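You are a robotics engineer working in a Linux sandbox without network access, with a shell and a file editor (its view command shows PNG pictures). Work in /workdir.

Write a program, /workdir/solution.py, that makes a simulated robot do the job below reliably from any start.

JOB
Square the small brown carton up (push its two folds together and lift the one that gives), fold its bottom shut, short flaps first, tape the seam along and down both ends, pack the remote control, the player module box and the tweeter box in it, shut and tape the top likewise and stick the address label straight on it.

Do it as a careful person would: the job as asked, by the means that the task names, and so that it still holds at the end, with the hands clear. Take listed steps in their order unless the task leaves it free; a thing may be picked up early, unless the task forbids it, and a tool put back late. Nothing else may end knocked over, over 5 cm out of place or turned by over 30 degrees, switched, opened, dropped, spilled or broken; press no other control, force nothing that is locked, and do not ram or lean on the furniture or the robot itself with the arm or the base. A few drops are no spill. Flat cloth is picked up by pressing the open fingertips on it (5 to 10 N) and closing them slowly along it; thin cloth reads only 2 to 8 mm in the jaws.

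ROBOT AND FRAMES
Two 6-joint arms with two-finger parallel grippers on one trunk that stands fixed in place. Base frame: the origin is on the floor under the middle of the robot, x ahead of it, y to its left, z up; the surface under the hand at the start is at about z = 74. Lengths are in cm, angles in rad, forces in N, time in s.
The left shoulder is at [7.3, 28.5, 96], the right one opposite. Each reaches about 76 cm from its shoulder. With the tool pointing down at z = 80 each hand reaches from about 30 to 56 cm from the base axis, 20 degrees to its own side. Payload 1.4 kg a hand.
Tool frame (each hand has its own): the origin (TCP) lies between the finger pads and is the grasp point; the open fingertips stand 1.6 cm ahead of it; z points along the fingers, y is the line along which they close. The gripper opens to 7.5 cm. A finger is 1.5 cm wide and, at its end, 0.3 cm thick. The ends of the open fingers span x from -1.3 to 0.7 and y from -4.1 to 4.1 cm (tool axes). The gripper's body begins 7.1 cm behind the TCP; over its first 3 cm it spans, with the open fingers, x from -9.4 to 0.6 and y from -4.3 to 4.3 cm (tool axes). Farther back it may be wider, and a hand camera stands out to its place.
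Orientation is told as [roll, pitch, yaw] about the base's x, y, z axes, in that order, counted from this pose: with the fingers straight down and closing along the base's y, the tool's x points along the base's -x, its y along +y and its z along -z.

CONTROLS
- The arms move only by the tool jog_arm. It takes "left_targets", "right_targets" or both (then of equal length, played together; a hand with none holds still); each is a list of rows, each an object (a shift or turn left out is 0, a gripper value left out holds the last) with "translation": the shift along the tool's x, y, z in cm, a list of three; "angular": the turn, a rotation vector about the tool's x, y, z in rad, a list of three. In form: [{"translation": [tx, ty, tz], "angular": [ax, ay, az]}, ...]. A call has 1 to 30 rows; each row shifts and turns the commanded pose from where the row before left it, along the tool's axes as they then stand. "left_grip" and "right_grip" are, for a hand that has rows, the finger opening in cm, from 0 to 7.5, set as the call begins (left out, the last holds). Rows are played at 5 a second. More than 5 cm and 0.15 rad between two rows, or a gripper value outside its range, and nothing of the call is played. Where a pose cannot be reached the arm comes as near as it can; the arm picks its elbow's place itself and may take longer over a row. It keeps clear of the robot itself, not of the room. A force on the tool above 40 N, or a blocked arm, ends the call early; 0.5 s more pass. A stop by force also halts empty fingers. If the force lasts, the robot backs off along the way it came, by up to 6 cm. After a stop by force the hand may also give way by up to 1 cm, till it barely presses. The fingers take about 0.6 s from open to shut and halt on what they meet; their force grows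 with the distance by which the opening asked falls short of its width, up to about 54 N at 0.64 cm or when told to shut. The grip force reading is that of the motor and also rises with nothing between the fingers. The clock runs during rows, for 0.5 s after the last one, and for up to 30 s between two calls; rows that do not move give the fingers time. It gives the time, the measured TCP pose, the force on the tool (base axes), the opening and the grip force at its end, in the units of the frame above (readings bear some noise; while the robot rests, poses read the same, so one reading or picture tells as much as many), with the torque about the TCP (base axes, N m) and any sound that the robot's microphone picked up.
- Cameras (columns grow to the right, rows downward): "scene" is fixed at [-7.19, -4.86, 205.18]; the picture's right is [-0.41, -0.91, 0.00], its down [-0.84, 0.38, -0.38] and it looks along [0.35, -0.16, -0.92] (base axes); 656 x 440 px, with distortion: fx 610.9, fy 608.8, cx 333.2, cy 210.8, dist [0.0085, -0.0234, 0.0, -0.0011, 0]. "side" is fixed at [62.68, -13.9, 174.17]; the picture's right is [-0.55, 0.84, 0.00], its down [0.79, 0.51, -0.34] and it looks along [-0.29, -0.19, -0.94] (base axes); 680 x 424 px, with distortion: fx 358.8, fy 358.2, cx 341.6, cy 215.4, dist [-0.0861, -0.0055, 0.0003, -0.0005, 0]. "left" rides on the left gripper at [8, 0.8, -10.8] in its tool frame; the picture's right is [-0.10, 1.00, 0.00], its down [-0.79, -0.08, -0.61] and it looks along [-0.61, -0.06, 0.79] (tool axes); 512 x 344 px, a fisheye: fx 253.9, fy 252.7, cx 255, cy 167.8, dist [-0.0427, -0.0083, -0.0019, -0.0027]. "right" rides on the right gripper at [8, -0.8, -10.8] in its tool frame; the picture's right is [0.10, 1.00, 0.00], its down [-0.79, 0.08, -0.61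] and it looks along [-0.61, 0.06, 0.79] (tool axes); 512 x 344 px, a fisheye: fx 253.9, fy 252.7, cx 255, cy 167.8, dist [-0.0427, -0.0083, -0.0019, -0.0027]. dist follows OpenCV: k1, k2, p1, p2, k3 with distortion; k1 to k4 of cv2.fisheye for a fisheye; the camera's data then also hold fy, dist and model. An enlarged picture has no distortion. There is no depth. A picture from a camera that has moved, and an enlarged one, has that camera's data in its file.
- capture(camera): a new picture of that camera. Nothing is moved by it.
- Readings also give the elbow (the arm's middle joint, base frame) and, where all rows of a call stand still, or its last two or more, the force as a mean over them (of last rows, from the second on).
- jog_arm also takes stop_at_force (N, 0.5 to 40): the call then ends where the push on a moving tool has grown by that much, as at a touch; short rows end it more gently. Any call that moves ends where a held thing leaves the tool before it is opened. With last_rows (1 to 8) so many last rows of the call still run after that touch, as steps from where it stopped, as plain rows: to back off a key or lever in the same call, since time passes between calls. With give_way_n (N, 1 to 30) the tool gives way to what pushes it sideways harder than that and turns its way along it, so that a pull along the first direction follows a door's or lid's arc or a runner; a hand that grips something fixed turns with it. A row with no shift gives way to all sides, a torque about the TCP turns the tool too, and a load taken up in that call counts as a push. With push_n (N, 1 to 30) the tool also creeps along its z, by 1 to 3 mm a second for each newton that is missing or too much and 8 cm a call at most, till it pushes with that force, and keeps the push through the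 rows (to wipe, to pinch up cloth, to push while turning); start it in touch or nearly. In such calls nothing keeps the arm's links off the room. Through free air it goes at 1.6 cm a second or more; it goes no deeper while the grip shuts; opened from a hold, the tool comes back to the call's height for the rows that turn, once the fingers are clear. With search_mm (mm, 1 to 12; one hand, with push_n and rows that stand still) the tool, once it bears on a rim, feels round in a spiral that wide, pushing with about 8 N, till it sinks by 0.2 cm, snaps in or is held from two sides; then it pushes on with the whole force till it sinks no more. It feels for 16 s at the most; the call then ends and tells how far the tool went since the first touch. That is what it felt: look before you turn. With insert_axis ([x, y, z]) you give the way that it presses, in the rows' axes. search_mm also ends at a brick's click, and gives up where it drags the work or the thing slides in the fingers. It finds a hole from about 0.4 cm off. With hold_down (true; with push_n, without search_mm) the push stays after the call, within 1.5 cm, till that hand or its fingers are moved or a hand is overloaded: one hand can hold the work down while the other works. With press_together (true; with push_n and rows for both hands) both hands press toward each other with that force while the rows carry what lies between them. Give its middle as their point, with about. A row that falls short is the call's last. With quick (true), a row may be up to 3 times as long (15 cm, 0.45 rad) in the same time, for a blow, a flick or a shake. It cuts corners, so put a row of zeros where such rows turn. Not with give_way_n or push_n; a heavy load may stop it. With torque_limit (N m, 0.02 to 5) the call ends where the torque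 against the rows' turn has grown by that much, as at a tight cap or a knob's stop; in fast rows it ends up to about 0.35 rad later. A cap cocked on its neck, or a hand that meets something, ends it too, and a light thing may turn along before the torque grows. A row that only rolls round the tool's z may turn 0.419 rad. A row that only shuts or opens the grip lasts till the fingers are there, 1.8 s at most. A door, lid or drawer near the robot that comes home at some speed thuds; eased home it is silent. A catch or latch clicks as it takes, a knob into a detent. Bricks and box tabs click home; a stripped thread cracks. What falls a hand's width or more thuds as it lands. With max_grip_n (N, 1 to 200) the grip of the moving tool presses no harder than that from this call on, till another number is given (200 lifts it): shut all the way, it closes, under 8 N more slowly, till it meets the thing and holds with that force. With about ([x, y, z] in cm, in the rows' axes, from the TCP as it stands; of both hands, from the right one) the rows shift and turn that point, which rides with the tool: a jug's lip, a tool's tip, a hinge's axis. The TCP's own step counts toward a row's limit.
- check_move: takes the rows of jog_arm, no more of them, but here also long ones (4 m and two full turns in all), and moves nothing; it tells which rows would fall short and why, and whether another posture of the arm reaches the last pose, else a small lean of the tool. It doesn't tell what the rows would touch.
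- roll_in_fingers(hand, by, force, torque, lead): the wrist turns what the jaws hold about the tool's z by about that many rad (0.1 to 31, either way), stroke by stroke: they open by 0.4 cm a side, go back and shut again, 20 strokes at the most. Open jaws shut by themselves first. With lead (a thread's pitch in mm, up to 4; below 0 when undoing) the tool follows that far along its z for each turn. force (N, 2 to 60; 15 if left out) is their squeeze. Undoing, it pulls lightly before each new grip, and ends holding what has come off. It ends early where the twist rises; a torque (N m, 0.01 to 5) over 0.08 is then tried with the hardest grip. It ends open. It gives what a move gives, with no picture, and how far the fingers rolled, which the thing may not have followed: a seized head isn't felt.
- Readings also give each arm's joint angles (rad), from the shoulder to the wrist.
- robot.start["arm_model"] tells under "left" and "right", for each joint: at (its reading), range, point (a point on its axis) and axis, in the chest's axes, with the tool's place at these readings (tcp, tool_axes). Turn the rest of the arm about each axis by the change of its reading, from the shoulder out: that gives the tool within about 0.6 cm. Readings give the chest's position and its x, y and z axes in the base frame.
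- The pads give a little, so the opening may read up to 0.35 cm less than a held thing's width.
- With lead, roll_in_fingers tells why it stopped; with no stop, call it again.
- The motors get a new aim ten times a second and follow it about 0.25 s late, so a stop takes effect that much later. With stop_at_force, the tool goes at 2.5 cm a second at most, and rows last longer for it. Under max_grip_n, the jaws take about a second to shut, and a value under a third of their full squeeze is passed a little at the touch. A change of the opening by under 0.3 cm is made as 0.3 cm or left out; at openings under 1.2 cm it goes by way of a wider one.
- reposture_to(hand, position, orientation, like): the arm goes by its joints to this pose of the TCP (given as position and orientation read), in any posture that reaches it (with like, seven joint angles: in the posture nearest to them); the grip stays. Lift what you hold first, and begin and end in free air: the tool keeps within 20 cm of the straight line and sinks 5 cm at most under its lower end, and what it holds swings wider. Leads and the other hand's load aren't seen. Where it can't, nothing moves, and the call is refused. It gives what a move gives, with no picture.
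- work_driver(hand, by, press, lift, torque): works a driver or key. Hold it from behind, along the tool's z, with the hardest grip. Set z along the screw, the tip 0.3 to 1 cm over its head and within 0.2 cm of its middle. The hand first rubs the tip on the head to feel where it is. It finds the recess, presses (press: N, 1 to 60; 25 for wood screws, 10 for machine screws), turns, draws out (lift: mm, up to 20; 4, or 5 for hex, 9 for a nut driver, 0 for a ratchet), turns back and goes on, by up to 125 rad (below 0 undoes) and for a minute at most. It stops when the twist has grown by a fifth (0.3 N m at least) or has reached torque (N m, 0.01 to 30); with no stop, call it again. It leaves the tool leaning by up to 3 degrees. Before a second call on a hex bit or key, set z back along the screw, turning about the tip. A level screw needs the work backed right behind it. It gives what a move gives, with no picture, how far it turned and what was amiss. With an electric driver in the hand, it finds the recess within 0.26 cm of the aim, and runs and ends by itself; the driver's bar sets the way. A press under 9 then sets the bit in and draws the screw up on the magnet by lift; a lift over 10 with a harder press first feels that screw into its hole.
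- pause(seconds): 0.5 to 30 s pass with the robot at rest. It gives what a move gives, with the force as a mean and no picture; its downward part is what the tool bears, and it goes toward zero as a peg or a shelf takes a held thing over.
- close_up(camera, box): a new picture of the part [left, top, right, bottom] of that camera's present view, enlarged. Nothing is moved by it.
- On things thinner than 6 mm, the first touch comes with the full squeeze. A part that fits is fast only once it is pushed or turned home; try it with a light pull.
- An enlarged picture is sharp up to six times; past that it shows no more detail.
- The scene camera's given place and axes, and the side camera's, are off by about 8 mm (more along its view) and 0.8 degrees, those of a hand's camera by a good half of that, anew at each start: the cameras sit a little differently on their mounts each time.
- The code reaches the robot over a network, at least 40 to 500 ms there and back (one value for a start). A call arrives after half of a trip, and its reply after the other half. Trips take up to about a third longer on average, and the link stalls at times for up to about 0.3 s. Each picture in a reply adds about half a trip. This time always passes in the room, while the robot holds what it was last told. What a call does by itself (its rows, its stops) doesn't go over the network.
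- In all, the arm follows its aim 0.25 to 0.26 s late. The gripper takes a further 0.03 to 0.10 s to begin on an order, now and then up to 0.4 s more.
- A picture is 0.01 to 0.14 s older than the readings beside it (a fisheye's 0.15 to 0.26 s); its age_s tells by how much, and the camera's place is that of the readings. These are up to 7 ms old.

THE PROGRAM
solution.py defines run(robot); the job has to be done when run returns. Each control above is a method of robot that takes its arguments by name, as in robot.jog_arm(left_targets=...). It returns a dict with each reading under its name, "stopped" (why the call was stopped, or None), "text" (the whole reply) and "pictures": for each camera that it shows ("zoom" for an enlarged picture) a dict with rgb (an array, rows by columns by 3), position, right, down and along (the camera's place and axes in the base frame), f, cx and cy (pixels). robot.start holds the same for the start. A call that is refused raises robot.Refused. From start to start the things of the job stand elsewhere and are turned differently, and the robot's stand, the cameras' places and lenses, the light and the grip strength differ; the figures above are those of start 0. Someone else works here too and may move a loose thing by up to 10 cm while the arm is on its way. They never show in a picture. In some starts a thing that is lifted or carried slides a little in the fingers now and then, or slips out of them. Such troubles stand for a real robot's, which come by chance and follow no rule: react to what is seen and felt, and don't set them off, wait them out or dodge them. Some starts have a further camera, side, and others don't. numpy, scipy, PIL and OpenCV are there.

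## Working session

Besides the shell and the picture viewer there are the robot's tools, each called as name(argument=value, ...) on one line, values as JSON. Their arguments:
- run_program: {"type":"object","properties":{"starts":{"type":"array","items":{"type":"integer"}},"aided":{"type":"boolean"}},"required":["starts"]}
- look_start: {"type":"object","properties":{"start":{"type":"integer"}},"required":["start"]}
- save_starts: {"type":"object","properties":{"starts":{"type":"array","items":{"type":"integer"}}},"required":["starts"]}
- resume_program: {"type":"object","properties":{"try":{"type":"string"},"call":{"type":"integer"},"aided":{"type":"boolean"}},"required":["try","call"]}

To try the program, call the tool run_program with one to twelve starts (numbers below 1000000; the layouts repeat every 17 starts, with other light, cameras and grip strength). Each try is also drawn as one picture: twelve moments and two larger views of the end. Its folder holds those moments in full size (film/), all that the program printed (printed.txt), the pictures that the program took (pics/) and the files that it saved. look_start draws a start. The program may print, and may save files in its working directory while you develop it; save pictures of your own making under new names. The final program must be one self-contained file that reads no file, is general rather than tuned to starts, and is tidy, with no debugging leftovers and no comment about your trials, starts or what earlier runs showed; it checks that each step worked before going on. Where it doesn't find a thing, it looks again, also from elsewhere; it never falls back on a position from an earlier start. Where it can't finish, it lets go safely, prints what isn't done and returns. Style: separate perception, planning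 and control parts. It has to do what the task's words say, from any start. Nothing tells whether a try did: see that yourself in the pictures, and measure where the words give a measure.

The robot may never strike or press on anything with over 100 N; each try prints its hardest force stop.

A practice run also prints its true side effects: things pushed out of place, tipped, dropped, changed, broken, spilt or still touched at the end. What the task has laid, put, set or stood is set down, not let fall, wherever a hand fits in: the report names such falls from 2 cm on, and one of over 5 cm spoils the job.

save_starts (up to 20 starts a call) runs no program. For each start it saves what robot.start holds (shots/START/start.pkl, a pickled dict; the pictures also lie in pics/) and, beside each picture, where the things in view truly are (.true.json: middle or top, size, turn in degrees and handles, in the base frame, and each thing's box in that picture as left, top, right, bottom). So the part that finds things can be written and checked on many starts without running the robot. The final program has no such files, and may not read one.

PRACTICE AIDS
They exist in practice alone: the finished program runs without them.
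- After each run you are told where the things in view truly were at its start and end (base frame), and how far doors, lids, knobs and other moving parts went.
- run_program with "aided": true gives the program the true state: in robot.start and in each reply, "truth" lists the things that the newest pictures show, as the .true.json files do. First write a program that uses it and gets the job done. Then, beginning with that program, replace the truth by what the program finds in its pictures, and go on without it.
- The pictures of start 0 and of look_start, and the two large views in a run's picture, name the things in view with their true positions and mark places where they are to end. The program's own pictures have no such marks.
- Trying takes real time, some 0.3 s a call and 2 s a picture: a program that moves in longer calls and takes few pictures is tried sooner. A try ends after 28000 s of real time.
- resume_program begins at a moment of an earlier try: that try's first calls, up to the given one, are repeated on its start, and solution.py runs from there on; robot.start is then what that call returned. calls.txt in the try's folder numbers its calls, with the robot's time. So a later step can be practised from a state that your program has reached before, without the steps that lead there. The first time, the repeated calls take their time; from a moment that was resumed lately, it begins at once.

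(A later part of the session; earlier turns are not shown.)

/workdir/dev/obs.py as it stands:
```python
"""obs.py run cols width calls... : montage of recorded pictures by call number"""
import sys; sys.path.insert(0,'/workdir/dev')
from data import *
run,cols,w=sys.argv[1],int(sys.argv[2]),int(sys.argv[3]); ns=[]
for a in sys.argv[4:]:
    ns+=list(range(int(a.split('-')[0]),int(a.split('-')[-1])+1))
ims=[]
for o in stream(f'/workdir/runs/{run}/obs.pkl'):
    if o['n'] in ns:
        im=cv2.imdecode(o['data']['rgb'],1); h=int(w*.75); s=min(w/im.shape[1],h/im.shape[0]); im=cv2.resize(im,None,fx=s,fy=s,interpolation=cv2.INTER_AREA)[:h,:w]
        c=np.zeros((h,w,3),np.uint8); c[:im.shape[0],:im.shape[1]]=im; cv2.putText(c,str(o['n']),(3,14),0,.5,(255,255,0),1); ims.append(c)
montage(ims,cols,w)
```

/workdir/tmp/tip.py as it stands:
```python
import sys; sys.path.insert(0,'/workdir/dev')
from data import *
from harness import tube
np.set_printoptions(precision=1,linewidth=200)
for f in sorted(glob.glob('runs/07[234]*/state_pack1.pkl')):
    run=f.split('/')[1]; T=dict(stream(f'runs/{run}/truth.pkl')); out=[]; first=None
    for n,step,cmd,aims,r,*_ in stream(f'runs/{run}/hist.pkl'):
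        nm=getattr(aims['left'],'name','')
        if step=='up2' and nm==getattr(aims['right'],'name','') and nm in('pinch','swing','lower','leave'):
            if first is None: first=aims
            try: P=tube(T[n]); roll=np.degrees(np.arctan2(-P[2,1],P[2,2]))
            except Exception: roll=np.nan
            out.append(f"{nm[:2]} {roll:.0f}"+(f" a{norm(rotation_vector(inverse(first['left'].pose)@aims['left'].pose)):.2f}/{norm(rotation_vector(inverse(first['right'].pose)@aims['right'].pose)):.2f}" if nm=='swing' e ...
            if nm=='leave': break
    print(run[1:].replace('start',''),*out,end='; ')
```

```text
truly, at the start (base frame, cm): remote control middle [46.0, 34.4, 74.9], turned -169.0 degrees; small brown carton inside top [45.6, 2.7, 81.3], turned -110.0 degrees; player module box middle [35.8, 23.0, 75.4], turned 163.0 degrees; tweeter box middle [35.4, 35.7, 75.8], turned 145.0 degrees; address label middle [55.7, 22.3, 81.5], turned -79.0 degrees; small brown carton back bottom flap middle [37.0, -9.1, 75.1], turned to 0.0 degrees (shut 90.0, open 0.0); small brown carton right bottom flap middle [36.4, -12.1, 74.4], turned to -0.0 degrees (shut 90.0, open 0.0); small brown carton front bottom flap middle [41.7, 4.1, 74.2], turned to 0.0 degrees (shut 90.0, open 0.0); small brown carton left bottom flap middle [43.1, 6.8, 74.8], turned to 0.0 degrees (shut 90.0, open 0.0); small brown carton back wall middle [44.9, -11.9, 75.1], turned to 178.0 degrees (shut 90.0, open 0.0); small brown carton right wall middle [43.9, -14.8, 74.4], turned to 2.0 degrees (shut 90.0, open 0.0); small brown carton left wall middle [50.6, 4.1, 74.8], turned to 2.0 degrees (shut 90.0, open 0.0); small brown carton back top flap middle [52.8, -14.7, 75.1],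 turned to 0.0 degrees (shut 90.0, open 0.0); small brown carton right top flap middle [51.4, -17.4, 74.4], turned to -0.0 degrees (shut 90.0, open 0.0); small brown carton front top flap middle [57.5, -1.5, 74.2], turned to 0.0 degrees (shut 90.0, open 0.0); small brown carton left top flap middle [58.2, 1.4, 74.8], turned to 0.0 degrees (shut 90.0, open 0.0)
truly, at the end (base frame, cm): small brown carton middle [47.2, -16.0, 79.0], turned -89.0 degrees; address label middle [36.6, -15.9, 84.0], turned -177.0 degrees; small brown carton back top flap middle [36.4, -16.3, 83.8], turned to 90.3 degrees (shut 90.0, open 0.0); small brown carton right top flap middle [40.2, -22.8, 83.4], turned to 90.0 degrees (shut 90.0, open 0.0); small brown carton front top flap middle [43.7, -16.1, 83.8], turned to 90.3 degrees (shut 90.0, open 0.0); small brown carton back wall middle [32.9, -16.4, 79.0], turned to 90.3 degrees (shut 90.0, open 0.0); small brown carton left top flap middle [39.9, -9.6, 83.4], turned to 90.0 degrees (shut 90.0, open 0.0); small brown carton right wall middle [40.3, -26.4, 79.0], turned to 89.7 degrees (shut 90.0, open 0.0); small brown carton left wall middle [39.8, -6.0, 79.0], turned to 89.7 degrees (shut 90.0, open 0.0); small brown carton back bottom flap middle [36.4, -16.3, 74.2], turned to 90.0 degrees (shut 90.0, open 0.0); red tape gun middle [39.8, -49.2, 76.9], turned 30.0 degrees
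truly, parts that move: small brown carton back bottom flap turns from 90 (shut) to 0 (open) degrees: 0 at the start, -12.4 to 90.4 on the way, 90 at the end; small brown carton right bottom flap turns from 90 (shut) to 0 (open) degrees: -0 at the start, -0 to 119 on the way, 89.7 at the end; small brown carton front bottom flap turns from 90 (shut) to 0 (open) degrees: 0 at the start, -0.8 to 90.4 on the way, 90 at the end; small brown carton left bottom flap turns from 90 (shut) to 0 (open) degrees: 0 at the start, 0 to 130 on the way, 89.7 at the end; small brown carton back wall turns from 90 (shut) to 0 (open) degrees: 178 at the start, 45 to 178 on the way, 90.3 at the end; small brown carton right wall turns from 90 (shut) to 0 (open) degrees: 2 at the start, 2 to 135 on the way, 89.7 at the end; small brown carton left wall turns from 90 (shut) to 0 (open) degrees: 2 at the start, 2 to 135 on the way, 89.7 at the end; small brown carton back top flap turns from 90 (shut) to 0 (open) degrees: 0 at the start, -12.2 to 90.4 on the way, 90.3 at the end

start 70: the program ran to its end; ended at 1669 s after 1080 calls; force stops 0; side effects: none; picture: runs/077_start70/film.png
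truly, at the start (base frame, cm): small brown carton middle [25.4, 3.5, 74.2], turned -82.0 degrees; remote control middle [48.9, 15.4, 74.9], turned 88.0 degrees; small brown carton inside top [21.2, 2.8, 81.3], turned -82.0 degrees; player module box middle [38.6, 40.5, 75.4], turned 109.0 degrees; tweeter box middle [31.4, 21.9, 75.8], turned 38.0 degrees; address label middle [48.4, 37.5, 81.5], turned -86.0 degrees; small brown carton left wall middle [25.0, 6.4, 74.8], turned to 2.0 degrees (shut 90.0, open 0.0); small brown carton left top flap middle [32.9, 7.6, 74.8], turned to 0.0 degrees (shut 90.0, open 0.0); small brown carton front top flap middle [33.7, 4.7, 74.2], turned to 0.0 degrees (shut 90.0, open 0.0); small brown carton back wall middle [27.4, -10.4, 75.1], turned to 178.0 degrees (shut 90.0, open 0.0); small brown carton left bottom flap middle [17.1, 5.3, 74.8], turned to 0.0 degrees (shut 90.0, open 0.0); small brown carton front bottom flap middle [17.1, 2.2, 74.2], turned to 0.0 degrees (shut 90.0, open 0.0); small brown carton back top flap middle [35.7, -9.2, 75.1], turned to 0.0 degrees (shut 90.0, open 0.0); small brown carton back bottom flap middle [19.2, -11.6, 75.1], turned to 0.0 degrees (shut 90.0, open 0.0); small brown carton right wall middle [27.9, -13.4, 74.4], turned to 2.0 degrees (shut 90.0, open 0.0); small brown carton right top flap middle [35.8, -12.2, 74.4], turned to -0.0 degrees (shut 90.0, open 0.0)
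truly, at the end (base frame, cm): small brown carton middle [47.0, -14.0, 79.0], turned -92.0 degrees; address label middle [36.9, -13.2, 84.0], turned 178.0 degrees; small brown carton back top flap middle [36.2, -13.6, 83.8], turned to 90.3 degrees (shut 90.0, open 0.0); small brown carton right top flap middle [39.6, -20.4, 83.4], turned to 90.0 degrees (shut 90.0, open 0.0); small brown carton front top flap middle [43.4, -13.9, 83.8], turned to 90.3 degrees (shut 90.0, open 0.0); small brown carton back wall middle [32.6, -13.5, 79.0], turned to 90.2 degrees (shut 90.0, open 0.0); small brown carton left top flap middle [40.0, -7.1, 83.4], turned to 90.0 degrees (shut 90.0, open 0.0); small brown carton right wall middle [39.4, -23.9, 79.0], turned to 89.8 degrees (shut 90.0, open 0.0); small brown carton left wall middle [40.2, -3.6, 79.0], turned to 89.8 degrees (shut 90.0, open 0.0); red tape gun middle [31.8, -45.4, 76.9], turned 23.0 degrees; carton leaflet middle [68.9, -9.2, 87.3], turned -97.0 degrees
truly, parts that move: small brown carton left wall turns from 90 (shut) to 0 (open) degrees: 2 at the start, 2 to 135 on the way, 89.8 at the end; small brown carton left top flap turns from 90 (shut) to 0 (open) degrees: 0 at the start, 0 to 115.4 on the way, 90 at the end; small brown carton front top flap turns from 90 (shut) to 0 (open) degrees: 0 at the start, -1.4 to 90.3 on the way, 90.3 at the end; small brown carton back wall turns from 90 (shut) to 0 (open) degrees: 178 at the start, 45 to 178 on the way, 90.2 at the end; small brown carton left bottom flap turns from 90 (shut) to 0 (open) degrees: 0 at the start, 0 to 123.8 on the way, 89.7 at the end; small brown carton front bottom flap turns from 90 (shut) to 0 (open) degrees: 0 at the start,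 -1.2 to 90.4 on the way, 90 at the end; small brown carton back top flap turns from 90 (shut) to 0 (open) degrees: 0 at the start, -11.8 to 90.3 on the way, 90.3 at the end; small brown carton back bottom flap turns from 90 (shut) to 0 (open) degrees: 0 at the start, -11.7 to 90.3 on the way, 90 at the end

start 75: the program ran to its end; ended at 855 s after 571 calls; force stops 0; side effects: none; picture: runs/077_start75/film.png
truly, at the start (base frame, cm): small brown carton middle [23.8, -21.7, 74.2], turned -123.0 degrees; remote control middle [48.5, -17.2, 74.9], turned -143.0 degrees; small brown carton inside top [20.3, -19.4, 81.3], turned -123.0 degrees; player module box middle [49.4, 7.7, 75.4], turned -43.0 degrees; tweeter box middle [33.3, -6.3, 75.8], turned 35.0 degrees; address label middle [52.7, -6.1, 81.5], turned -136.0 degrees; small brown carton left top flap middle [32.2, -23.6, 74.8], turned to 0.0 degrees (shut 90.0, open 0.0); small brown carton front top flap middle [30.9, -26.3, 74.2], turned to 0.0 degrees (shut 90.0, open 0.0); carton leaflet middle [50.6, -45.7, 87.3], turned -127.0 degrees; small brown carton back top flap middle [23.2, -38.0, 75.1], turned to 0.0 degrees (shut 90.0, open 0.0); small brown carton left wall middle [25.5, -19.2, 74.8], turned to 2.0 degrees (shut 90.0, open 0.0); small brown carton left bottom flap middle [18.8, -14.9, 74.8], turned to 0.0 degrees (shut 90.0, open 0.0); small brown carton front bottom flap middle [16.8, -17.2, 74.2], turned to 0.0 degrees (shut 90.0, open 0.0); small brown carton back wall middle [16.2, -33.5, 75.1], turned to 178.0 degrees (shut 90.0, open 0.0); label feeder middle [55.0, -8.5, 77.7], turned -136.0 degrees; small brown carton back bottom flap middle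 [9.2, -28.9, 75.1], turned to 0.0 degrees (shut 90.0, open 0.0)
truly, at the end (base frame, cm): small brown carton middle [42.3, -29.4, 74.2], turned 143.0 degrees; remote control middle [42.0, 15.0, 74.9], turned -28.0 degrees; small brown carton inside top [44.9, -26.1, 81.3], turned 143.0 degrees; player module box middle [49.4, 7.7, 75.4], turned -43.0 degrees; tweeter box middle [36.0, 3.1, 75.8], turned 149.0 degrees; address label middle [52.7, -6.1, 81.5], turned -136.0 degrees; small brown carton back top flap middle [37.2, -36.0, 88.5], turned to 0.9 degrees (shut 90.0, open 0.0); small brown carton back wall middle [42.2, -29.3, 88.5], turned to 90.6 degrees (shut 90.0, open 0.0); small brown carton back bottom flap middle [45.1, -25.5, 85.0], turned to 90.3 degrees (shut 90.0, open 0.0); small brown carton right top flap middle [29.4, -29.6, 81.3], turned to 0.9 degrees (shut 90.0, open 0.0); small brown carton right wall middle [34.2, -23.2, 81.4], turned to 89.4 degrees (shut 90.0, open 0.0); small brown carton left top flap middle [45.5, -41.8, 81.4], turned to 1.4 degrees (shut 90.0, open 0.0); small brown carton right bottom flap middle [39.7, -21.8, 81.4], turned to 90.0 degrees (shut 90.0, open 0.0); small brown carton left wall middle [50.4, -35.5, 81.4], turned to 89.4 degrees (shut 90.0, open 0.0); small brown carton front bottom flap middle [45.2, -25.6, 77.7], turned to 90.3 degrees (shut 90.0, open 0.0); carton leaflet middle [52.9, -48.6, 87.3], turned -128.0 degrees
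truly, parts that move: small brown carton left top flap turns from 90 (shut) to 0 (open) degrees: 0 at the start, -0.1 to 2.3 on the way, 1.4 at the end; small brown carton front top flap turns from 90 (shut) to 0 (open) degrees: 0 at the start, 0 to 10.4 on the way, 1.2 at the end; small brown carton back top flap turns from 90 (shut) to 0 (open) degrees: 0 at the start, -1.9 to 1 on the way, 0.9 at the end; small brown carton left wall turns from 90 (shut) to 0 (open) degrees: 2 at the start, 2 to 135 on the way, 89.4 at the end; small brown carton left bottom flap turns from 90 (shut) to 0 (open) degrees: 0 at the start, -11.9 to 128.8 on the way, 90 at the end; small brown carton front bottom flap turns from 90 (shut) to 0 (open) degrees: 0 at the start, -0.1 to 90.4 on the way, 90.3 at the end; small brown carton back wall turns from 90 (shut) to 0 (open) degrees: 178 at the start, 45 to 178 on the way, 90.6 at the end; small brown carton back bottom flap turns from 90 (shut) to 0 (open) degrees: 0 at the start, -10.9 to 90.3 on the way, 90.3 at the end

start 77: the program ran to its end; ended at 1424 s after 986 calls; force stops 0; side effects: none; picture: runs/077_start77/film.png
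truly, at the start (base frame, cm): small brown carton middle [28.5, 2.3, 74.2], turned -72.0 degrees; remote control middle [39.7, 21.6, 74.9], turned -40.0 degrees; small brown carton inside top [24.5, 1.0, 81.3], turned -72.0 degrees; player module box middle [23.8, 25.6, 75.4], turned 112.0 degrees; tweeter box middle [32.1, 33.9, 75.8], turned -91.0 degrees; address label middle [44.6, 37.2, 81.5], turned -62.0 degrees; small brown carton left wall middle [27.6, 5.2, 74.8], turned to 2.0 degrees (shut 90.0, open 0.0); small brown carton left bottom flap middle [20.0, 2.7, 74.8], turned to 0.0 degrees (shut 90.0, open 0.0); small brown carton front bottom flap middle [20.5, -0.3, 74.2], turned to 0.0 degrees (shut 90.0, open 0.0); small brown carton left top flap middle [35.2, 7.7, 74.8], turned to 0.0 degrees (shut 90.0, open 0.0); small brown carton front top flap middle [36.5, 4.9, 74.2], turned to 0.0 degrees (shut 90.0, open 0.0); small brown carton back wall middle [32.9, -11.0, 75.1], turned to 178.0 degrees (shut 90.0, open 0.0); small brown carton back bottom flap middle [24.9, -13.6, 75.1], turned to 0.0 degrees (shut 90.0, open 0.0); label feeder middle [47.5, 38.8, 77.7], turned -62.0 degrees; small brown carton back top flap middle [40.9, -8.3, 75.1], turned to 0.0 degrees (shut 90.0, open 0.0); small brown carton right wall middle [33.8, -13.8, 74.4], turned to 2.0 degrees (shut 90.0, open 0.0)
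truly, at the end (base frame, cm): small brown carton middle [47.1, -16.0, 79.0], turned -93.0 degrees; address label middle [36.2, -15.4, 84.0], turned 178.0 degrees; small brown carton back top flap middle [36.3, -15.6, 83.8], turned to 90.3 degrees (shut 90.0, open 0.0); small brown carton right top flap middle [39.6, -22.3, 83.4], turned to 90.0 degrees (shut 90.0, open 0.0); small brown carton front top flap middle [43.5, -15.8, 83.8], turned to 90.3 degrees (shut 90.0, open 0.0); small brown carton back wall middle [32.7, -15.5, 79.0], turned to 90.6 degrees (shut 90.0, open 0.0); small brown carton left top flap middle [40.3, -9.1, 83.4], turned to 90.0 degrees (shut 90.0, open 0.0); small brown carton right wall middle [39.4, -25.9, 79.0], turned to 89.4 degrees (shut 90.0, open 0.0); small brown carton left wall middle [40.4, -5.6, 79.0], turned to 89.4 degrees (shut 90.0, open 0.0); small brown carton right bottom flap middle [39.6, -22.3, 74.5], turned to 89.7 degrees (shut 90.0, open 0.0); red tape gun middle [40.0, -50.2, 76.9], turned 30.0 degrees; carton leaflet middle [66.4, -3.6, 87.3], turned -80.0 degrees; label feeder middle [47.5, 38.8, 77.7], turned -62.0 degrees
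truly, parts that move: small brown carton left wall turns from 90 (shut) to 0 (open) degrees: 2 at the start, 2 to 135 on the way, 89.4 at the end; small brown carton left bottom flap turns from 90 (shut) to 0 (open) degrees: 0 at the start, 0 to 126.8 on the way, 89.7 at the end; small brown carton front bottom flap turns from 90 (shut) to 0 (open) degrees: 0 at the start, -0.4 to 90.4 on the way, 90 at the end; small brown carton left top flap turns from 90 (shut) to 0 (open) degrees: 0 at the start, 0 to 118.7 on the way, 90 at the end; small brown carton front top flap turns from 90 (shut) to 0 (open) degrees: 0 at the start, 0 to 90.4 on the way, 90.3 at the end; small brown carton back wall turns from 90 (shut) to 0 (open) degrees: 178 at the start, 45 to 178 on the way, 90.6 at the end; small brown carton back bottom flap turns from 90 (shut) to 0 (open) degrees: 0 at the start, -12.4 to 90.4 on the way, 90 at the end; small brown carton back top flap turns from 90 (shut) to 0 (open) degrees: 0 at the start, -12.4 to 90.4 on the way, 90.3 at the end

start 78: the program ran to its end; ended at 1357 s after 949 calls; force stops 0; side effects: none; picture: runs/077_start78/film.png
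truly, at the start (base frame, cm): remote control middle [37.9, -3.1, 74.9], turned -157.0 degrees; small brown carton inside top [30.7, -19.4, 81.3], turned -132.0 degrees; player module box middle [41.9, 11.6, 75.4], turned -128.0 degrees; tweeter box middle [58.4, 5.3, 75.8], turned 177.0 degrees; address label middle [67.4, -4.8, 81.5], turned -148.0 degrees; small brown carton left wall middle [35.8, -19.9, 74.8], turned to 2.0 degrees (shut 90.0, open 0.0); small brown carton left bottom flap middle [29.9, -14.6, 74.8], turned to 0.0 degrees (shut 90.0, open 0.0); small brown carton front bottom flap middle [27.6, -16.6, 74.2], turned to 0.0 degrees (shut 90.0, open 0.0); small brown carton left top flap middle [41.8, -25.3, 74.8], turned to 0.0 degrees (shut 90.0, open 0.0); small brown carton front top flap middle [40.0, -27.8, 74.2], turned to 0.0 degrees (shut 90.0, open 0.0); small brown carton back wall middle [24.5, -32.6, 75.1], turned to 178.0 degrees (shut 90.0, open 0.0); small brown carton back bottom flap middle [18.2, -27.0, 75.1], turned to 0.0 degrees (shut 90.0, open 0.0); small brown carton back top flap middle [30.7, -38.2, 75.1], turned to 0.0 degrees (shut 90.0, open 0.0); carton leaflet middle [58.6, -45.5, 87.3], turned -125.0 degrees
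truly, at the end (base frame, cm): small brown carton middle [47.2, -15.7, 79.0], turned -89.0 degrees; address label middle [36.2, -15.3, 84.0], turned 180.0 degrees; small brown carton back top flap middle [36.4, -15.8, 83.8], turned to 90.3 degrees (shut 90.0, open 0.0); small brown carton right top flap middle [40.1, -22.4, 83.4], turned to 90.0 degrees (shut 90.0, open 0.0); small brown carton front top flap middle [43.6, -15.8, 83.8], turned to 90.3 degrees (shut 90.0, open 0.0); small brown carton back wall middle [32.8, -15.9, 79.0], turned to 90.2 degrees (shut 90.0, open 0.0); small brown carton left top flap middle [39.9, -9.2, 83.4], turned to 90.0 degrees (shut 90.0, open 0.0); small brown carton right wall middle [40.1, -26.0, 79.0], turned to 89.8 degrees (shut 90.0, open 0.0); small brown carton left wall middle [39.9, -5.6, 79.0], turned to 89.8 degrees (shut 90.0, open 0.0); carton leaflet middle [58.6, -45.5, 87.3], turned -125.0 degrees
truly, parts that move: small brown carton left wall turns from 90 (shut) to 0 (open) degrees: 2 at the start, 2 to 135 on the way, 89.8 at the end; small brown carton left bottom flap turns from 90 (shut) to 0 (open) degrees: 0 at the start, 0 to 125.5 on the way, 89.7 at the end; small brown carton front bottom flap turns from 90 (shut) to 0 (open) degrees: 0 at the start, -0.9 to 90.3 on the way, 90 at the end; small brown carton left top flap turns from 90 (shut) to 0 (open) degrees: 0 at the start, 0 to 116 on the way, 90 at the end; small brown carton front top flap turns from 90 (shut) to 0 (open) degrees: 0 at the start, -1 to 90.3 on the way, 90.3 at the end; small brown carton back wall turns from 90 (shut) to 0 (open) degrees: 178 at the start, 45 to 178 on the way, 90.2 at the end; small brown carton back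 bottom flap turns from 90 (shut) to 0 (open) degrees: 0 at the start, -10.9 to 90.4 on the way, 90 at the end; small brown carton back top flap turns from 90 (shut) to 0 (open) degrees: 0 at the start, -11.9 to 90.4 on the way, 90.3 at the end

start 81: the program ran to its end; ended at 1724 s after 1008 calls; force stops 2, the hardest at 40 N; side effects: none; picture: runs/077_start81/film.png
truly, at the start (base frame, cm): remote control middle [49.3, -3.3, 74.9], turned 35.0 degrees; small brown carton inside top [38.9, -20.3, 81.3], turned -116.0 degrees; player module box middle [54.9, 6.9, 75.4], turned 176.0 degrees; tweeter box middle [67.2, 10.1, 75.8], turned -76.0 degrees; address label middle [70.3, -0.8, 81.5], turned -118.0 degrees; small brown carton front bottom flap middle [35.2, -18.5, 74.2], turned to 0.0 degrees (shut 90.0, open 0.0); small brown carton left bottom flap middle [36.8, -15.9, 74.8], turned to 0.0 degrees (shut 90.0, open 0.0); small brown carton back bottom flap middle [29.1, -31.1, 75.1], turned to 0.0 degrees (shut 90.0, open 0.0); small brown carton left wall middle [44.0, -19.4, 74.8], turned to 2.0 degrees (shut 90.0, open 0.0); small brown carton back wall middle [36.6, -34.7, 75.1], turned to 178.0 degrees (shut 90.0, open 0.0); small brown carton right wall middle [35.3, -37.5, 74.4], turned to 2.0 degrees (shut 90.0, open 0.0); small brown carton left top flap middle [51.2, -22.9, 74.8], turned to 0.0 degrees (shut 90.0, open 0.0); small brown carton front top flap middle [50.3, -25.8, 74.2], turned to 0.0 degrees (shut 90.0, open 0.0); small brown carton back top flap middle [44.2, -38.4, 75.1], turned to 0.0 degrees (shut 90.0, open 0.0); red tape gun middle [17.7, -51.4, 76.9], turned -17.0 degrees; carton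 leaflet middle [52.1, -55.2, 87.3], turned -125.0 degrees
truly, at the end (base frame, cm): small brown carton middle [47.1, -18.3, 79.0], turned -96.0 degrees; address label middle [36.7, -17.0, 84.0], turned 176.0 degrees; small brown carton back top flap middle [36.4, -17.4, 83.8], turned to 90.3 degrees (shut 90.0, open 0.0); small brown carton right top flap middle [39.3, -24.3, 83.4], turned to 90.0 degrees (shut 90.0, open 0.0); small brown carton front top flap middle [43.6, -18.0, 83.8], turned to 90.3 degrees (shut 90.0, open 0.0); small brown carton back wall middle [32.8, -17.0, 79.0], turned to 90.9 degrees (shut 90.0, open 0.0); small brown carton left top flap middle [40.7, -11.1, 83.4], turned to 90.0 degrees (shut 90.0, open 0.0); small brown carton right wall middle [38.9, -27.8, 79.0], turned to 89.1 degrees (shut 90.0, open 0.0); small brown carton left wall middle [41.0, -7.5, 79.0], turned to 89.1 degrees (shut 90.0, open 0.0); red tape gun middle [18.6, -50.8, 76.9], turned 2.0 degrees; carton leaflet middle [52.1, -55.2, 87.3], turned -125.0 degrees
truly, parts that move: small brown carton front bottom flap turns from 90 (shut) to 0 (open) degrees: 0 at the start, -0.3 to 90.4 on the way, 90 at the end; small brown carton left bottom flap turns from 90 (shut) to 0 (open) degrees: 0 at the start, 0 to 127.5 on the way, 89.7 at the end; small brown carton back bottom flap turns from 90 (shut) to 0 (open) degrees: 0 at the start, -11.9 to 90.4 on the way, 90 at the end; small brown carton left wall turns from 90 (shut) to 0 (open) degrees: 2 at the start, 2 to 135 on the way, 89.1 at the end; small brown carton back wall turns from 90 (shut) to 0 (open) degrees: 178 at the start, 45 to 178 on the way, 90.9 at the end; small brown carton right wall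 turns from 90 (shut) to 0 (open) degrees: 2 at the start, 2 to 135 on the way, 89.1 at the end; small brown carton left top flap turns from 90 (shut) to 0 (open) degrees: 0 at the start, 0 to 123 on the way, 90 at the end; small brown carton front top flap turns from 90 (shut) to 0 (open) degrees: 0 at the start, -1.4 to 90.3 on the way, 90.3 at the end
```

```bash
cd /workdir; cut -c1-150 runs/077_start75/log.txt | awk '$1>=440' | uniq -f1; for r in runs/077*; do [ $r = runs/077_start75 ] || (echo -n "${r#runs/077_start}: "; egrep "TROUB|TEXT|tight" $r/log.txt | grep -v "r:self:set_down" | cut -c1-110 | uniq -f1 | tr '\n' ';'; echo); done; sed -i 's/07\[234\]\*\/state_pack1/077*\/state_up2/' tmp/tip.py; python3 tmp/tip.py
```

```text
500 done r.rr.rr.rs [37.6 -22.1 11.9] y88 r90
500 == up2 t=744 cpu=174
520 judge 0.32 0.32 0.37 [-1.5 -0 0.4]
526 fit leriscsi 0.31 [-1.7 0.3 0.1] sh89
526 fit * leriscsi 0.32 [-1.7 0.3 0] sh89
531 fit leriscsi 0.38 [-1.1 0.1 -0.5] sh89
531 fit * leriscsi 0.36 [-1 0.1 0.6] sh90
533 TROUBLE the jaws miss a flap stand_up:2918 raise_up:2895 pinch_flaps:2885
543 judge 0.16 0.68 [0.1 -0.2 0.2]
543 TROUBLE the hands have no room at the carton stand_up:2918 raise_up:2890 bring:2973 slide:2959 approach:2495
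559 TEXT right: row 1 (row 1: joint 4 at its end (1 is at the shoulder); short by 1.3 cm and 0.0 rad)
561 TROUBLE the hands have no room at the carton stand_up:2918 raise_up:2890 bring:2973 slide:2959 approach:2495
565 TEXT right: row 1 (row 1: joint 4 at its end (1 is at the shoulder); short by 2.1 cm and 0.017 rad)
569 TEXT right: row 1 (row 1: joint 4 at its end (1 is at the shoulder); short by 1.8 cm and 0.017 rad)
571 TROUBLE the hands have no room at the carton stand_up:2918 raise_up:2890 bring:2973 slide:2959 approach:2495
571 FAIL RuntimeError dev patience persist:3315
571 == fail t=855 cpu=224
15: 156 tight square carto lift 0.30 r:obst:lower1@31;457 TEXT stop 7 (right hand): the held thing left the tool;457 TROUBLE a move was stopped play:2524 move:2295 _move:2372 _play:2413 _jog:2430 _give_up:2447;545 TEXT right: row 5 (row 5: meets the robot's body; short by 0.6 cm and 0.052 rad);546 TEXT right: row 1 (row 1: meets the robot's body; short by 1.2 cm and 0.07 rad);547 TEXT right: row 1 (row 1: meets the robot's body; short by 1.7 cm and 0.105 rad);548 TEXT right: row 1 (row 1: meets the robot's body; short by 1.1 cm and 0.07 rad);560 TEXT right: row 1 (row 1: meets the robot's body; short by 1.0 cm and 0.07 rad);561 TEXT right: row 1 (row 1: meets the robot's body; short by 2.1 cm and 0.122 rad);561 TROUBLE a hand does not reach its aim _jog:2442 _jog:2442 _jog:2442 _jog:2442 _jog:2439 _give_up:2447;565 TEXT right: row 4 (row 4: joint 6 at its end (1 is at the shoulder); short by 0.5 cm and 0.017 rad);657 TEXT the right forearm leant on something, up to 4 N;
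55: 75 TEXT stop 5 (right hand): the held thing left the tool;75 TROUBLE a move was stopped play:2524 move:2295 _move:2372 _play:2413 _jog:2430 _give_up:2447;240 TEXT stop 2 (right hand): the force on the tool passed its limit at 40 N;
56: 493 TEXT left: row 12 (row 12: meets the other arm; short by 3.6 cm and 0.087 rad) / right: row 12 (row 12: me;493 TROUBLE a hand does not reach its aim look_around:2597 travel:2577 follow:2335 _play:2413 _jog:2439 _give_;
57: 
62: 158 TROUBLE the jaws miss a flap seal:3174 true_up:2935 pinch_flaps:2885;602 TEXT stop 5 (right hand): the held thing left the tool;602 TROUBLE a move was stopped play:2524 move:2295 _move:2372 _play:2413 _jog:2430 _give_up:2447;641 TROUBLE the player module box slides in the fingers pack:3216;651 TEXT right: row 1 (row 1: the arm can't take that pose from this posture; short by 0.0 cm and 0.052 rad);746 TROUBLE the player module box cannot be picked up pack:3212 pick_up:2757;
63: 55 TEXT stop 6 (right hand): the force on the tool passed its limit at 40 N;
66: 313 TEXT stop 7 (right hand): the held thing left the tool;313 TROUBLE a move was stopped play:2524 move:2295 _move:2372 _play:2413 _jog:2430 _give_up:2447;
70: 47 TEXT stop 1 (right hand): the held thing left the tool;47 TROUBLE a move was stopped go_to:2520 travel:2577 follow:2335 _play:2413 _jog:2430 _give_up:2447;
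77: 364 TEXT stop 7 (right hand): the held thing left the tool;364 TROUBLE a move was stopped play:2524 move:2295 _move:2372 _play:2413 _jog:2430 _give_up:2447;
78: 
81: 49 TEXT stop 8 (right hand): the held thing left the tool;49 TROUBLE a move was stopped go_to:2520 travel:2577 follow:2335 _play:2413 _jog:2430 _give_up:2447;106 TEXT stop 8 (left hand): the force on the tool passed its limit at 40 N;396 TEXT stop 2 (right hand): the force on the tool passed its limit at 40 N;
77_15 pi 90 sw 79 a1.17/1.17 sw 79 a1.17/1.17 sw 79 a1.17/1.17 sw 78 a1.17/1.17 sw 78 a1.17/1.17 sw 78 a1.17/1.17 sw 78 a1.17/1.17 sw 78 a1.17/1.17 sw 78 a1.17/1.17 sw 78 a1.17/1.17 sw 78 a1.17/1.17 sw 78 a1.17/1.17 sw 78 a1.17/1.17 sw 78 a1.17/1.17 sw 78 a1.17/1.17 sw 78 a1.17/1.17 sw 78 a1.17/1.17 le 90; 77_55 pi 89 sw -15 a1.25/1.05 lo 0 le 0; 77_56 pi 90 sw 17 a1.25/0.45 lo 0 le 0; 77_57 pi 90 sw -12 a1.25/1.05 lo 0 le 0; 77_62 pi 90 sw -12 a1.25/1.05 lo 0 le 0; 77_63 pi 90 sw -11 a1.45/1.05 lo 0 le 0; 77_66 pi 90 sw -9 a1.14/0.96 lo 0 le 0; 77_70 pi 90 sw -9 a1.25/1.05 lo 0 le 0; 77_75 pi 90 sw 39 a1.25/0.65 lo 36 le 33; 77_77 pi 90 sw -14 a1.25/1.05 lo 0 le 0; 77_78 pi 90 sw -8 a1.25/1.05 lo 0 le 0; 77_81 pi 90 sw -31 a1.25/1.05 lo -25 le 0; 
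```

```bash
cd /workdir && cat dev/thing.py | head -12; python3 dev/thing.py 077_start75 "carton leaflet" 1 571 | uniq -f2 | tail -12; python3 dev/tube.py 077_start75 505 545 | tail -20; python3 dev/obs.py 077_start75 4 420 507 508 515 516 517 518 519 520
```

```text
"""thing.py run name a b [carton]: true track of a thing, when it changes"""
import sys; sys.path.insert(0,'/workdir/dev')
from data import *
np.set_printoptions(precision=1,suppress=True)
run,name,a,b=sys.argv[1],sys.argv[2],int(sys.argv[3]),int(sys.argv[4]); last=None; T=dict(stream(f'/workdir/runs/{run}/truth.pkl')); A={}
for n,step,cmd,aims,r,loads,hs in stream(f'/workdir/runs/{run}/hist.pkl'):
    A.update(T[n]); t=[v for k,v in T[n].items() if name in k]
    if not t or not a<=n<=b: continue
    v=np.r_[t[0]['centre'],t[0].get('yaw',t[0].get('now',0))]; ex=''
    if len(sys.argv)>5:
        c=true_carton(A,-1.6); v[:3]=apply(inverse(c.foot),v[:3]); v[3]-=np.degrees(c.yaw); ex=np.degrees(c.flaps[:4]).round()
    if last is None or norm((v-last)*[1,1,1,.1])>.25: print(n,*[h[0]+':'+getattr(aims[h],'name','') for h in hs],v,ex); last=v
3 l: [  50.6  -45.7   87.3 -127. ] 
553 r:leave [  52.9  -48.6   87.3 -128. ] 
508 pinch [37.7 -22.6 12.0] y87 r90 p1 s89  l[34.3 -12.1 11.3]w0.0 r[33.3 -32.9 10.7]w0.0
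509 swing [44.1 -21.6 13.4] y91 r39 p3 s89  l[41.0 -11.5 16.5]w0.0 r[39.4 -32.3 17.1]w0.0
510 lower [43.9 -21.9 12.2] y88 r36 p0 s89  l[40.9 -11.4 11.4]w0.0 r[38.9 -32.2 11.5]w0.0
511 leave [44.0 -21.9 12.4] y88 r33 p0 s89  l[41.3 -8.6 11.1]w0.0 r[38.9 -35.7 11.2]w0.0
516  [44.0 -21.9 12.4] y88 r33 p0 s89  l[39.4 -6.7 19.3]w0.0 r[32.9 -34.6 20.1]w0.0
521  [44.0 -22.2 12.3] y89 r32 p-0 s89  l[28.3 -23.2 15.3]w5.5
522  [44.0 -22.2 12.3] y89 r32 p-0 s89  r[19.5 -30.2 31.1]w0.0
527  [44.0 -22.2 12.3] y89 r32 p-0 s89  l[36.0 -4.2 14.3]w5.5 r[33.6 -32.1 18.8]w0.0
532 reach [41.7 -29.0 7.4] y145 r0 p0 s89  l[33.4 -23.4 14.5]w5.5
533 reach [42.3 -29.4 7.4] y143 r0 p0 s89  l[33.4 -23.6 14.4]w0.0
534  [42.3 -29.4 7.4] y143 r0 p0 s89  l[33.2 -23.7 14.6]w0.0
535  [42.3 -29.4 7.4] y143 r0 p0 s89  r[34.4 -32.1 19.6]w0.0
536 leave [42.3 -29.4 7.4] y143 r0 p0 s89  l[30.1 -19.9 20.3]w0.0
537 leave [42.3 -29.4 7.4] y143 r0 p0 s89  r[34.2 -33.2 26.8]w0.0
544  [42.3 -29.4 7.4] y143 r0 p0 s89  l[30.0 -20.0 20.3]w0.0
545  [42.3 -29.4 7.4] y143 r0 p0 s89  r[34.3 -33.1 27.1]w0.0
```

View /workdir/tmp/a.png

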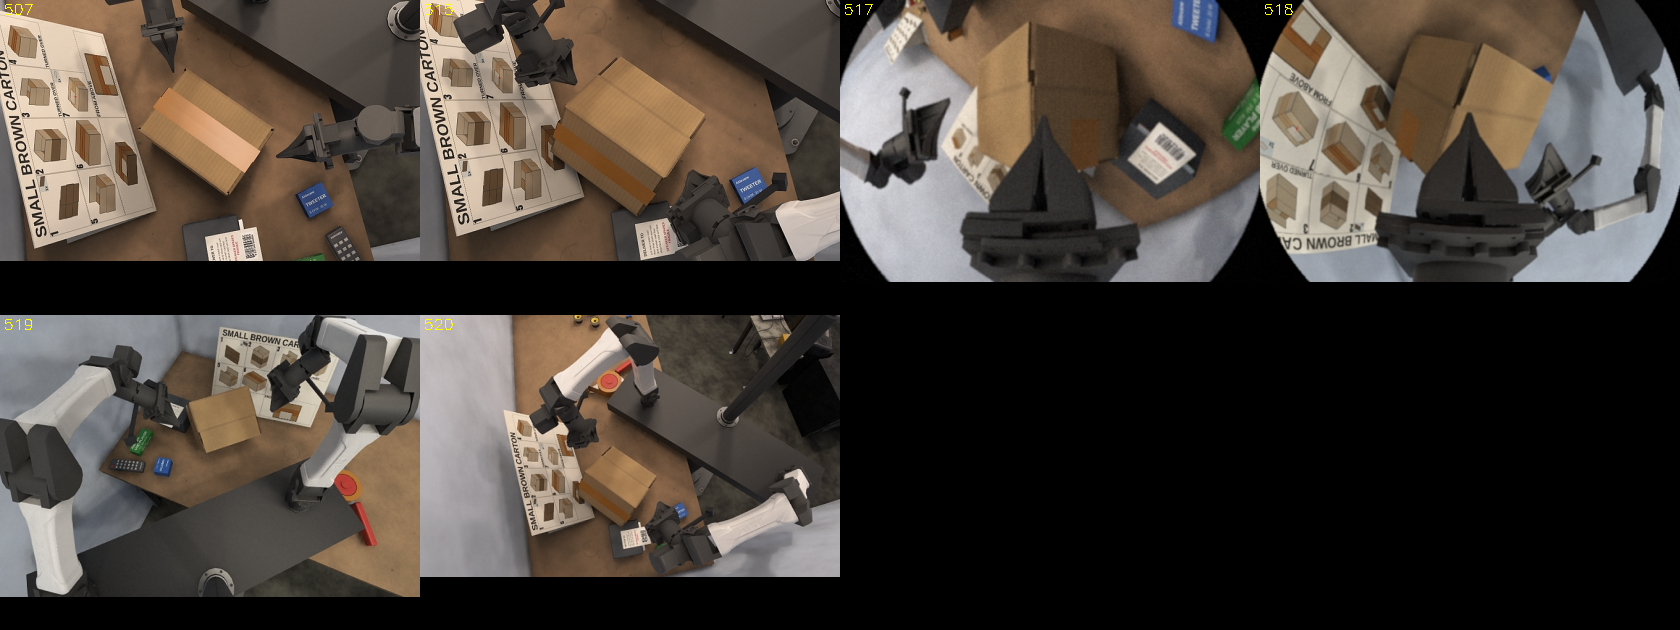

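```bash
cd /workdir && sed -n 30,135p src/b_models.py; python3 dev/tube.py 077_start15 540 600 | tail -32 | cut -c1-110 | awk 'NR<6 || NR>18'
```

```text
# Balls (x, y, z, radius) that cover the arm, each in the frame of its link.
FINGER_BALLS = np.array([[-.3, .2, 1.1, .6], [-.8, .4, -.5, 1], [-.3, .6, -2.4, 1], [-2.6, .6, -2.3, 1.1],
                         [-.5, 1.2, -4.9, 1.3], [-3, 1.2, -4.7, 1.4], [-5.6, 1.2, -5.4, 1.4], [-8.1, 1.2, -6.3, 1.3]])
GRIPPER_BALLS = np.array([[x, y, -8, 1.7] for x in (-7.7, -4.4, -1) for y in (-2.9, 0, 2.9)]
                         + [[-4.4, 0, -11.8, 3.2], [-7.8, 0, -11, 1.9], [-4.4, 0, -16.6, 3.5],
                            [2, 0, -12.4, .9], [5, 0, -12.4, .9], [8.4, 0, -12, 1.9]])
LINK_BALLS = {3: np.array([[-7, y, z, 2.3] for y, z in ((0, 8.8), (-1.4, 7.4), (1.4, 7.4), (0, 5))] + [[-3.6, 0, 7.4, 3.2], [0, 0, 0, 5]]),
              2: np.array([[-6, 0, z, 3.7] for z in (18, 13, 8, 3)] + [[-2, 0, 0, 6.5]]),
              1: np.array([[0, 0, z, 4.] for z in (19, 13, 7)])}
HAND_BALLS = 2 * len(FINGER_BALLS) + len(GRIPPER_BALLS) + len(LINK_BALLS[3])
UPPER_ARM = slice(HAND_BALLS + 5, HAND_BALLS + 8)

TRUNK = Boxes(at([[4.1, 0, 82.6], [-6, 0, 125], [6, 30, 93], [6, -30, 93], [4.2, 30, 87.5], [4.2, -30, 87.5]]),
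              [[24.4, 86.8, 6.6], [9, 10, 80], [11.5, 11.5, 15], [11.5, 11.5, 15], [11.5, 18, 4], [11.5, 18, 4]])
TABLE = Boxes(shift(40, 0, TABLE_Z - 10), [300, 300, 20])


def bearing(hand, point):
    """The direction of a point from a shoulder."""
    return np.arctan2(*(point - SHOULDER[hand])[1::-1])


def link_poses(hand, joints):
    """The poses of the six links and of the tool."""
    poses = [at(SHOULDER[hand])]
    for index, axis in enumerate(JOINT_AXES):
        poses.append(poses[-1] @ LINKS[index] @ turn(axis, joints[..., index]))
    return poses[1:] + [poses[-1] @ LINKS[6]]


def tool_pose(hand, joints):
    return link_poses(hand, joints)[6]


def solve_joints(hand, pose, least_elbow=0.):
    """The joint angles for a tool pose, and how far it is within the arm's span."""
    upper, fore, crook = 26.4, np.hypot(6, 24.5), np.arctan2(6, 24.5)
    straightest = np.cos(max(least_elbow - crook, 0))
    wrist = apply(pose, vec(-4.4, 0, -16.63)) - SHOULDER[hand]
    swing = np.arctan2(wrist[..., 1], wrist[..., 0])
    axes = turn(Z, -swing) @ pose
    pitch = wrap(np.arctan2(axes[..., 0, 2], axes[..., 2, 2]) - 2.35) + 2.35
    out = norm(wrist[..., :2]) - 2 - 7.4 * np.sin(pitch)
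    rise = wrist[..., 2] - 7.4 * np.cos(pitch)
    length = np.hypot(out, rise)
    bend = np.arccos(np.clip((length ** 2 - upper ** 2 - fore ** 2) / (2 * upper * fore), -1, straightest))
    shoulder = np.arctan2(out, rise) - np.arctan2(fore * np.sin(bend), upper + fore * np.cos(bend))
    joints = np.stack([swing, shoulder, bend + crook, pitch - shoulder - bend - crook,
                       -np.arcsin(np.clip(axes[..., 1, 2], -1, 1)), np.arctan2(axes[..., 1, 0], axes[..., 1, 1])], -1)
    return joints, np.minimum(np.sqrt(upper ** 2 + fore ** 2 + 2 * upper * fore * straightest) - length, norm(wrist[..., :2]) - 6)


def wrench_at(pose, point, force):
    """The force and the torque (N cm) about the TCP for a force at a point of the tool."""
    torque = np.cross(rotate(pose, point), force)
    return np.concatenate([np.broadcast_to(force, torque.shape), torque], -1)


def deflection(hand, joints, wrench):
    """How far the joints give when the tool exerts a wrench."""
    poses = np.stack(link_poses(hand, joints), -3)
    force, torque = wrench[..., None, :3], wrench[..., None, 3:]
    moments = np.cross(origin(poses[..., 6:, :, :]) - origin(poses[..., :6, :, :]), force) + torque
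    return (rotate(poses[..., :6, :, :], JOINT_AXES) * moments).sum(-1) / JOINT_STIFFNESS


def place_balls(pose, balls):
    centres = balls[..., :3] @ np.swapaxes(pose[..., :3, :3], -1, -2) + origin(pose)[..., None, :]
    return np.concatenate([centres, np.broadcast_to(balls[..., 3:], centres.shape[:-1] + (1,))], -1)


class Arm:
    """An arm as it truly is. Joint angles are those that its motors read.

    Its errors are six joint offsets, its sag, and the shift and tilt of its foot.
    """
    # The readings are zeroed so that, in this posture, the joint offsets do not displace the TCP.
    ZEROED = np.array([0, .3, 1.9, np.pi - 2.2, 0, 0])

    def __init__(self, hand, errors):
        self.hand, self.errors = hand, errors
        read, true = origin(tool_pose(hand, np.array([self.ZEROED, self.ZEROED + self._offsets(self.ZEROED)])))
        self.foot = at(read) @ twist(np.r_[errors[7:12], 0]) @ at(-true)

    def _offsets(self, joints):
        weight = wrench_at(tool_pose(self.hand, joints), HAND_BALANCE, -HAND_WEIGHT * Z)
        return self.errors[:6] + (1 + self.errors[6]) * FLEX * deflection(self.hand, joints, weight)

    def pose(self, joints):
        return self.foot @ tool_pose(self.hand, joints + self._offsets(joints))

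    def solve(self, pose):
        """The joint angles for a tool pose, and the least room to a limit (negative: out of reach)."""
        joints, room = solve_joints(self.hand, inverse(self.foot) @ pose, LEAST_ELBOW + self.errors[2])
        joints = joints - self._offsets(joints)
        return joints, np.minimum(room, CM_PER_RAD * np.minimum(joints - JOINT_LOW, JOINT_HIGH - joints).min(-1))

    def balls(self, joints, opening, load=None, lead=0.):
        """Balls that cover the arm, from the fingertips to the upper arm, and then those of its load.

        Each is given twice: where it is, and where the robot reckons it to be by a command that leads the joints.
        """
        finger = FINGER_BALLS + [0, opening / 2, 0, 0]
        fingers = np.stack([finger, finger * [1, -1, 1, 1]], 1).reshape(-1, 4)
        parts = [(6, fingers), (6, GRIPPER_BALLS), *LINK_BALLS.items()] + ([] if load is None else [(6, load)])
544 pinch [34.1 -22.9 11.9] y92 r90 p0 s89  l[29.6 -12.7 11.1]w0.0 r[30.3 -33.4 11.1]w0.0
545 swing [34.7 -23.2 13.4] y85 r79 p2 s89  l[31.4 -12.6 13.5]w0.0 r[29.7 -33.3 12.9]w0.0
546 swing [34.8 -23.3 13.8] y84 r79 p4 s89  l[31.6 -12.6 14.4]w0.0 r[29.7 -33.3 12.9]w0.0
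547 swing [34.9 -23.3 13.8] y83 r79 p4 s89  l[32.1 -12.8 15.2]w0.0 r[29.7 -33.3 12.9]w0.0
548 swing [35.0 -23.4 13.8] y83 r78 p4 s89  l[32.2 -12.8 15.7]w0.0 r[29.7 -33.3 12.9]w0.0
562  [32.9 -22.2 12.2] y80 r90 p2 s89  l[33.0 -11.9 15.2]w0.0
563  [32.9 -22.2 12.2] y80 r90 p2 s89  r[29.3 -32.4 11.5]w0.0
564 leave [32.8 -21.9 11.9] y81 r90 p-0 s89  l[31.5 -7.4 22.1]w0.0
565 leave [32.9 -21.3 11.9] y80 r90 p-0 s89  r[27.2 -32.6 16.0]w0.0
572  [32.9 -21.3 11.9] y80 r90 p-0 s89  l[34.8 -8.9 12.9]w0.0 r[31.2 -34.3 13.2]w0.0
577 pinch [32.9 -21.2 11.9] y80 r90 p-0 s89  l[34.5 -10.9 12.9]w0.0 r[31.1 -31.7 12.5]w0.0
578 slide [34.0 -24.1 11.9] y89 r90 p-0 s89  l[33.8 -14.0 13.1]w0.0 r[33.9 -34.5 12.5]w0.0
579 leave [34.0 -24.1 11.9] y89 r90 p-0 s89  l[33.9 -11.1 12.5]w0.0 r[34.0 -36.7 12.5]w0.0
584  [34.0 -24.1 11.9] y89 r90 p-0 s89  l[29.8 -10.9 10.9]w0.0 r[29.9 -37.5 10.6]w0.0
589 pinch [34.1 -24.3 12.0] y89 r90 p1 s89  l[29.9 -13.9 11.2]w0.0 r[29.9 -34.8 10.9]w0.0
590 swing [33.7 -23.8 11.2] y57 r-10 p-1 s89  l[38.3 -14.7 17.0]w0.0 r[27.9 -32.6 16.5]w0.0
591 lower [34.5 -24.0 7.4] y58 r0 p0 s89  l[38.0 -14.5 10.8]w0.0 r[27.9 -32.6 11.6]w0.0
592 leave [34.5 -24.0 7.4] y58 r0 p0 s89  l[39.5 -11.8 11.1]w0.0 r[26.7 -35.1 11.4]w0.0
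597  [34.5 -24.0 7.4] y58 r0 p0 s89  l[24.8 -12.6 15.0]w5.5 r[14.3 -21.4 28.3]w0.0
```

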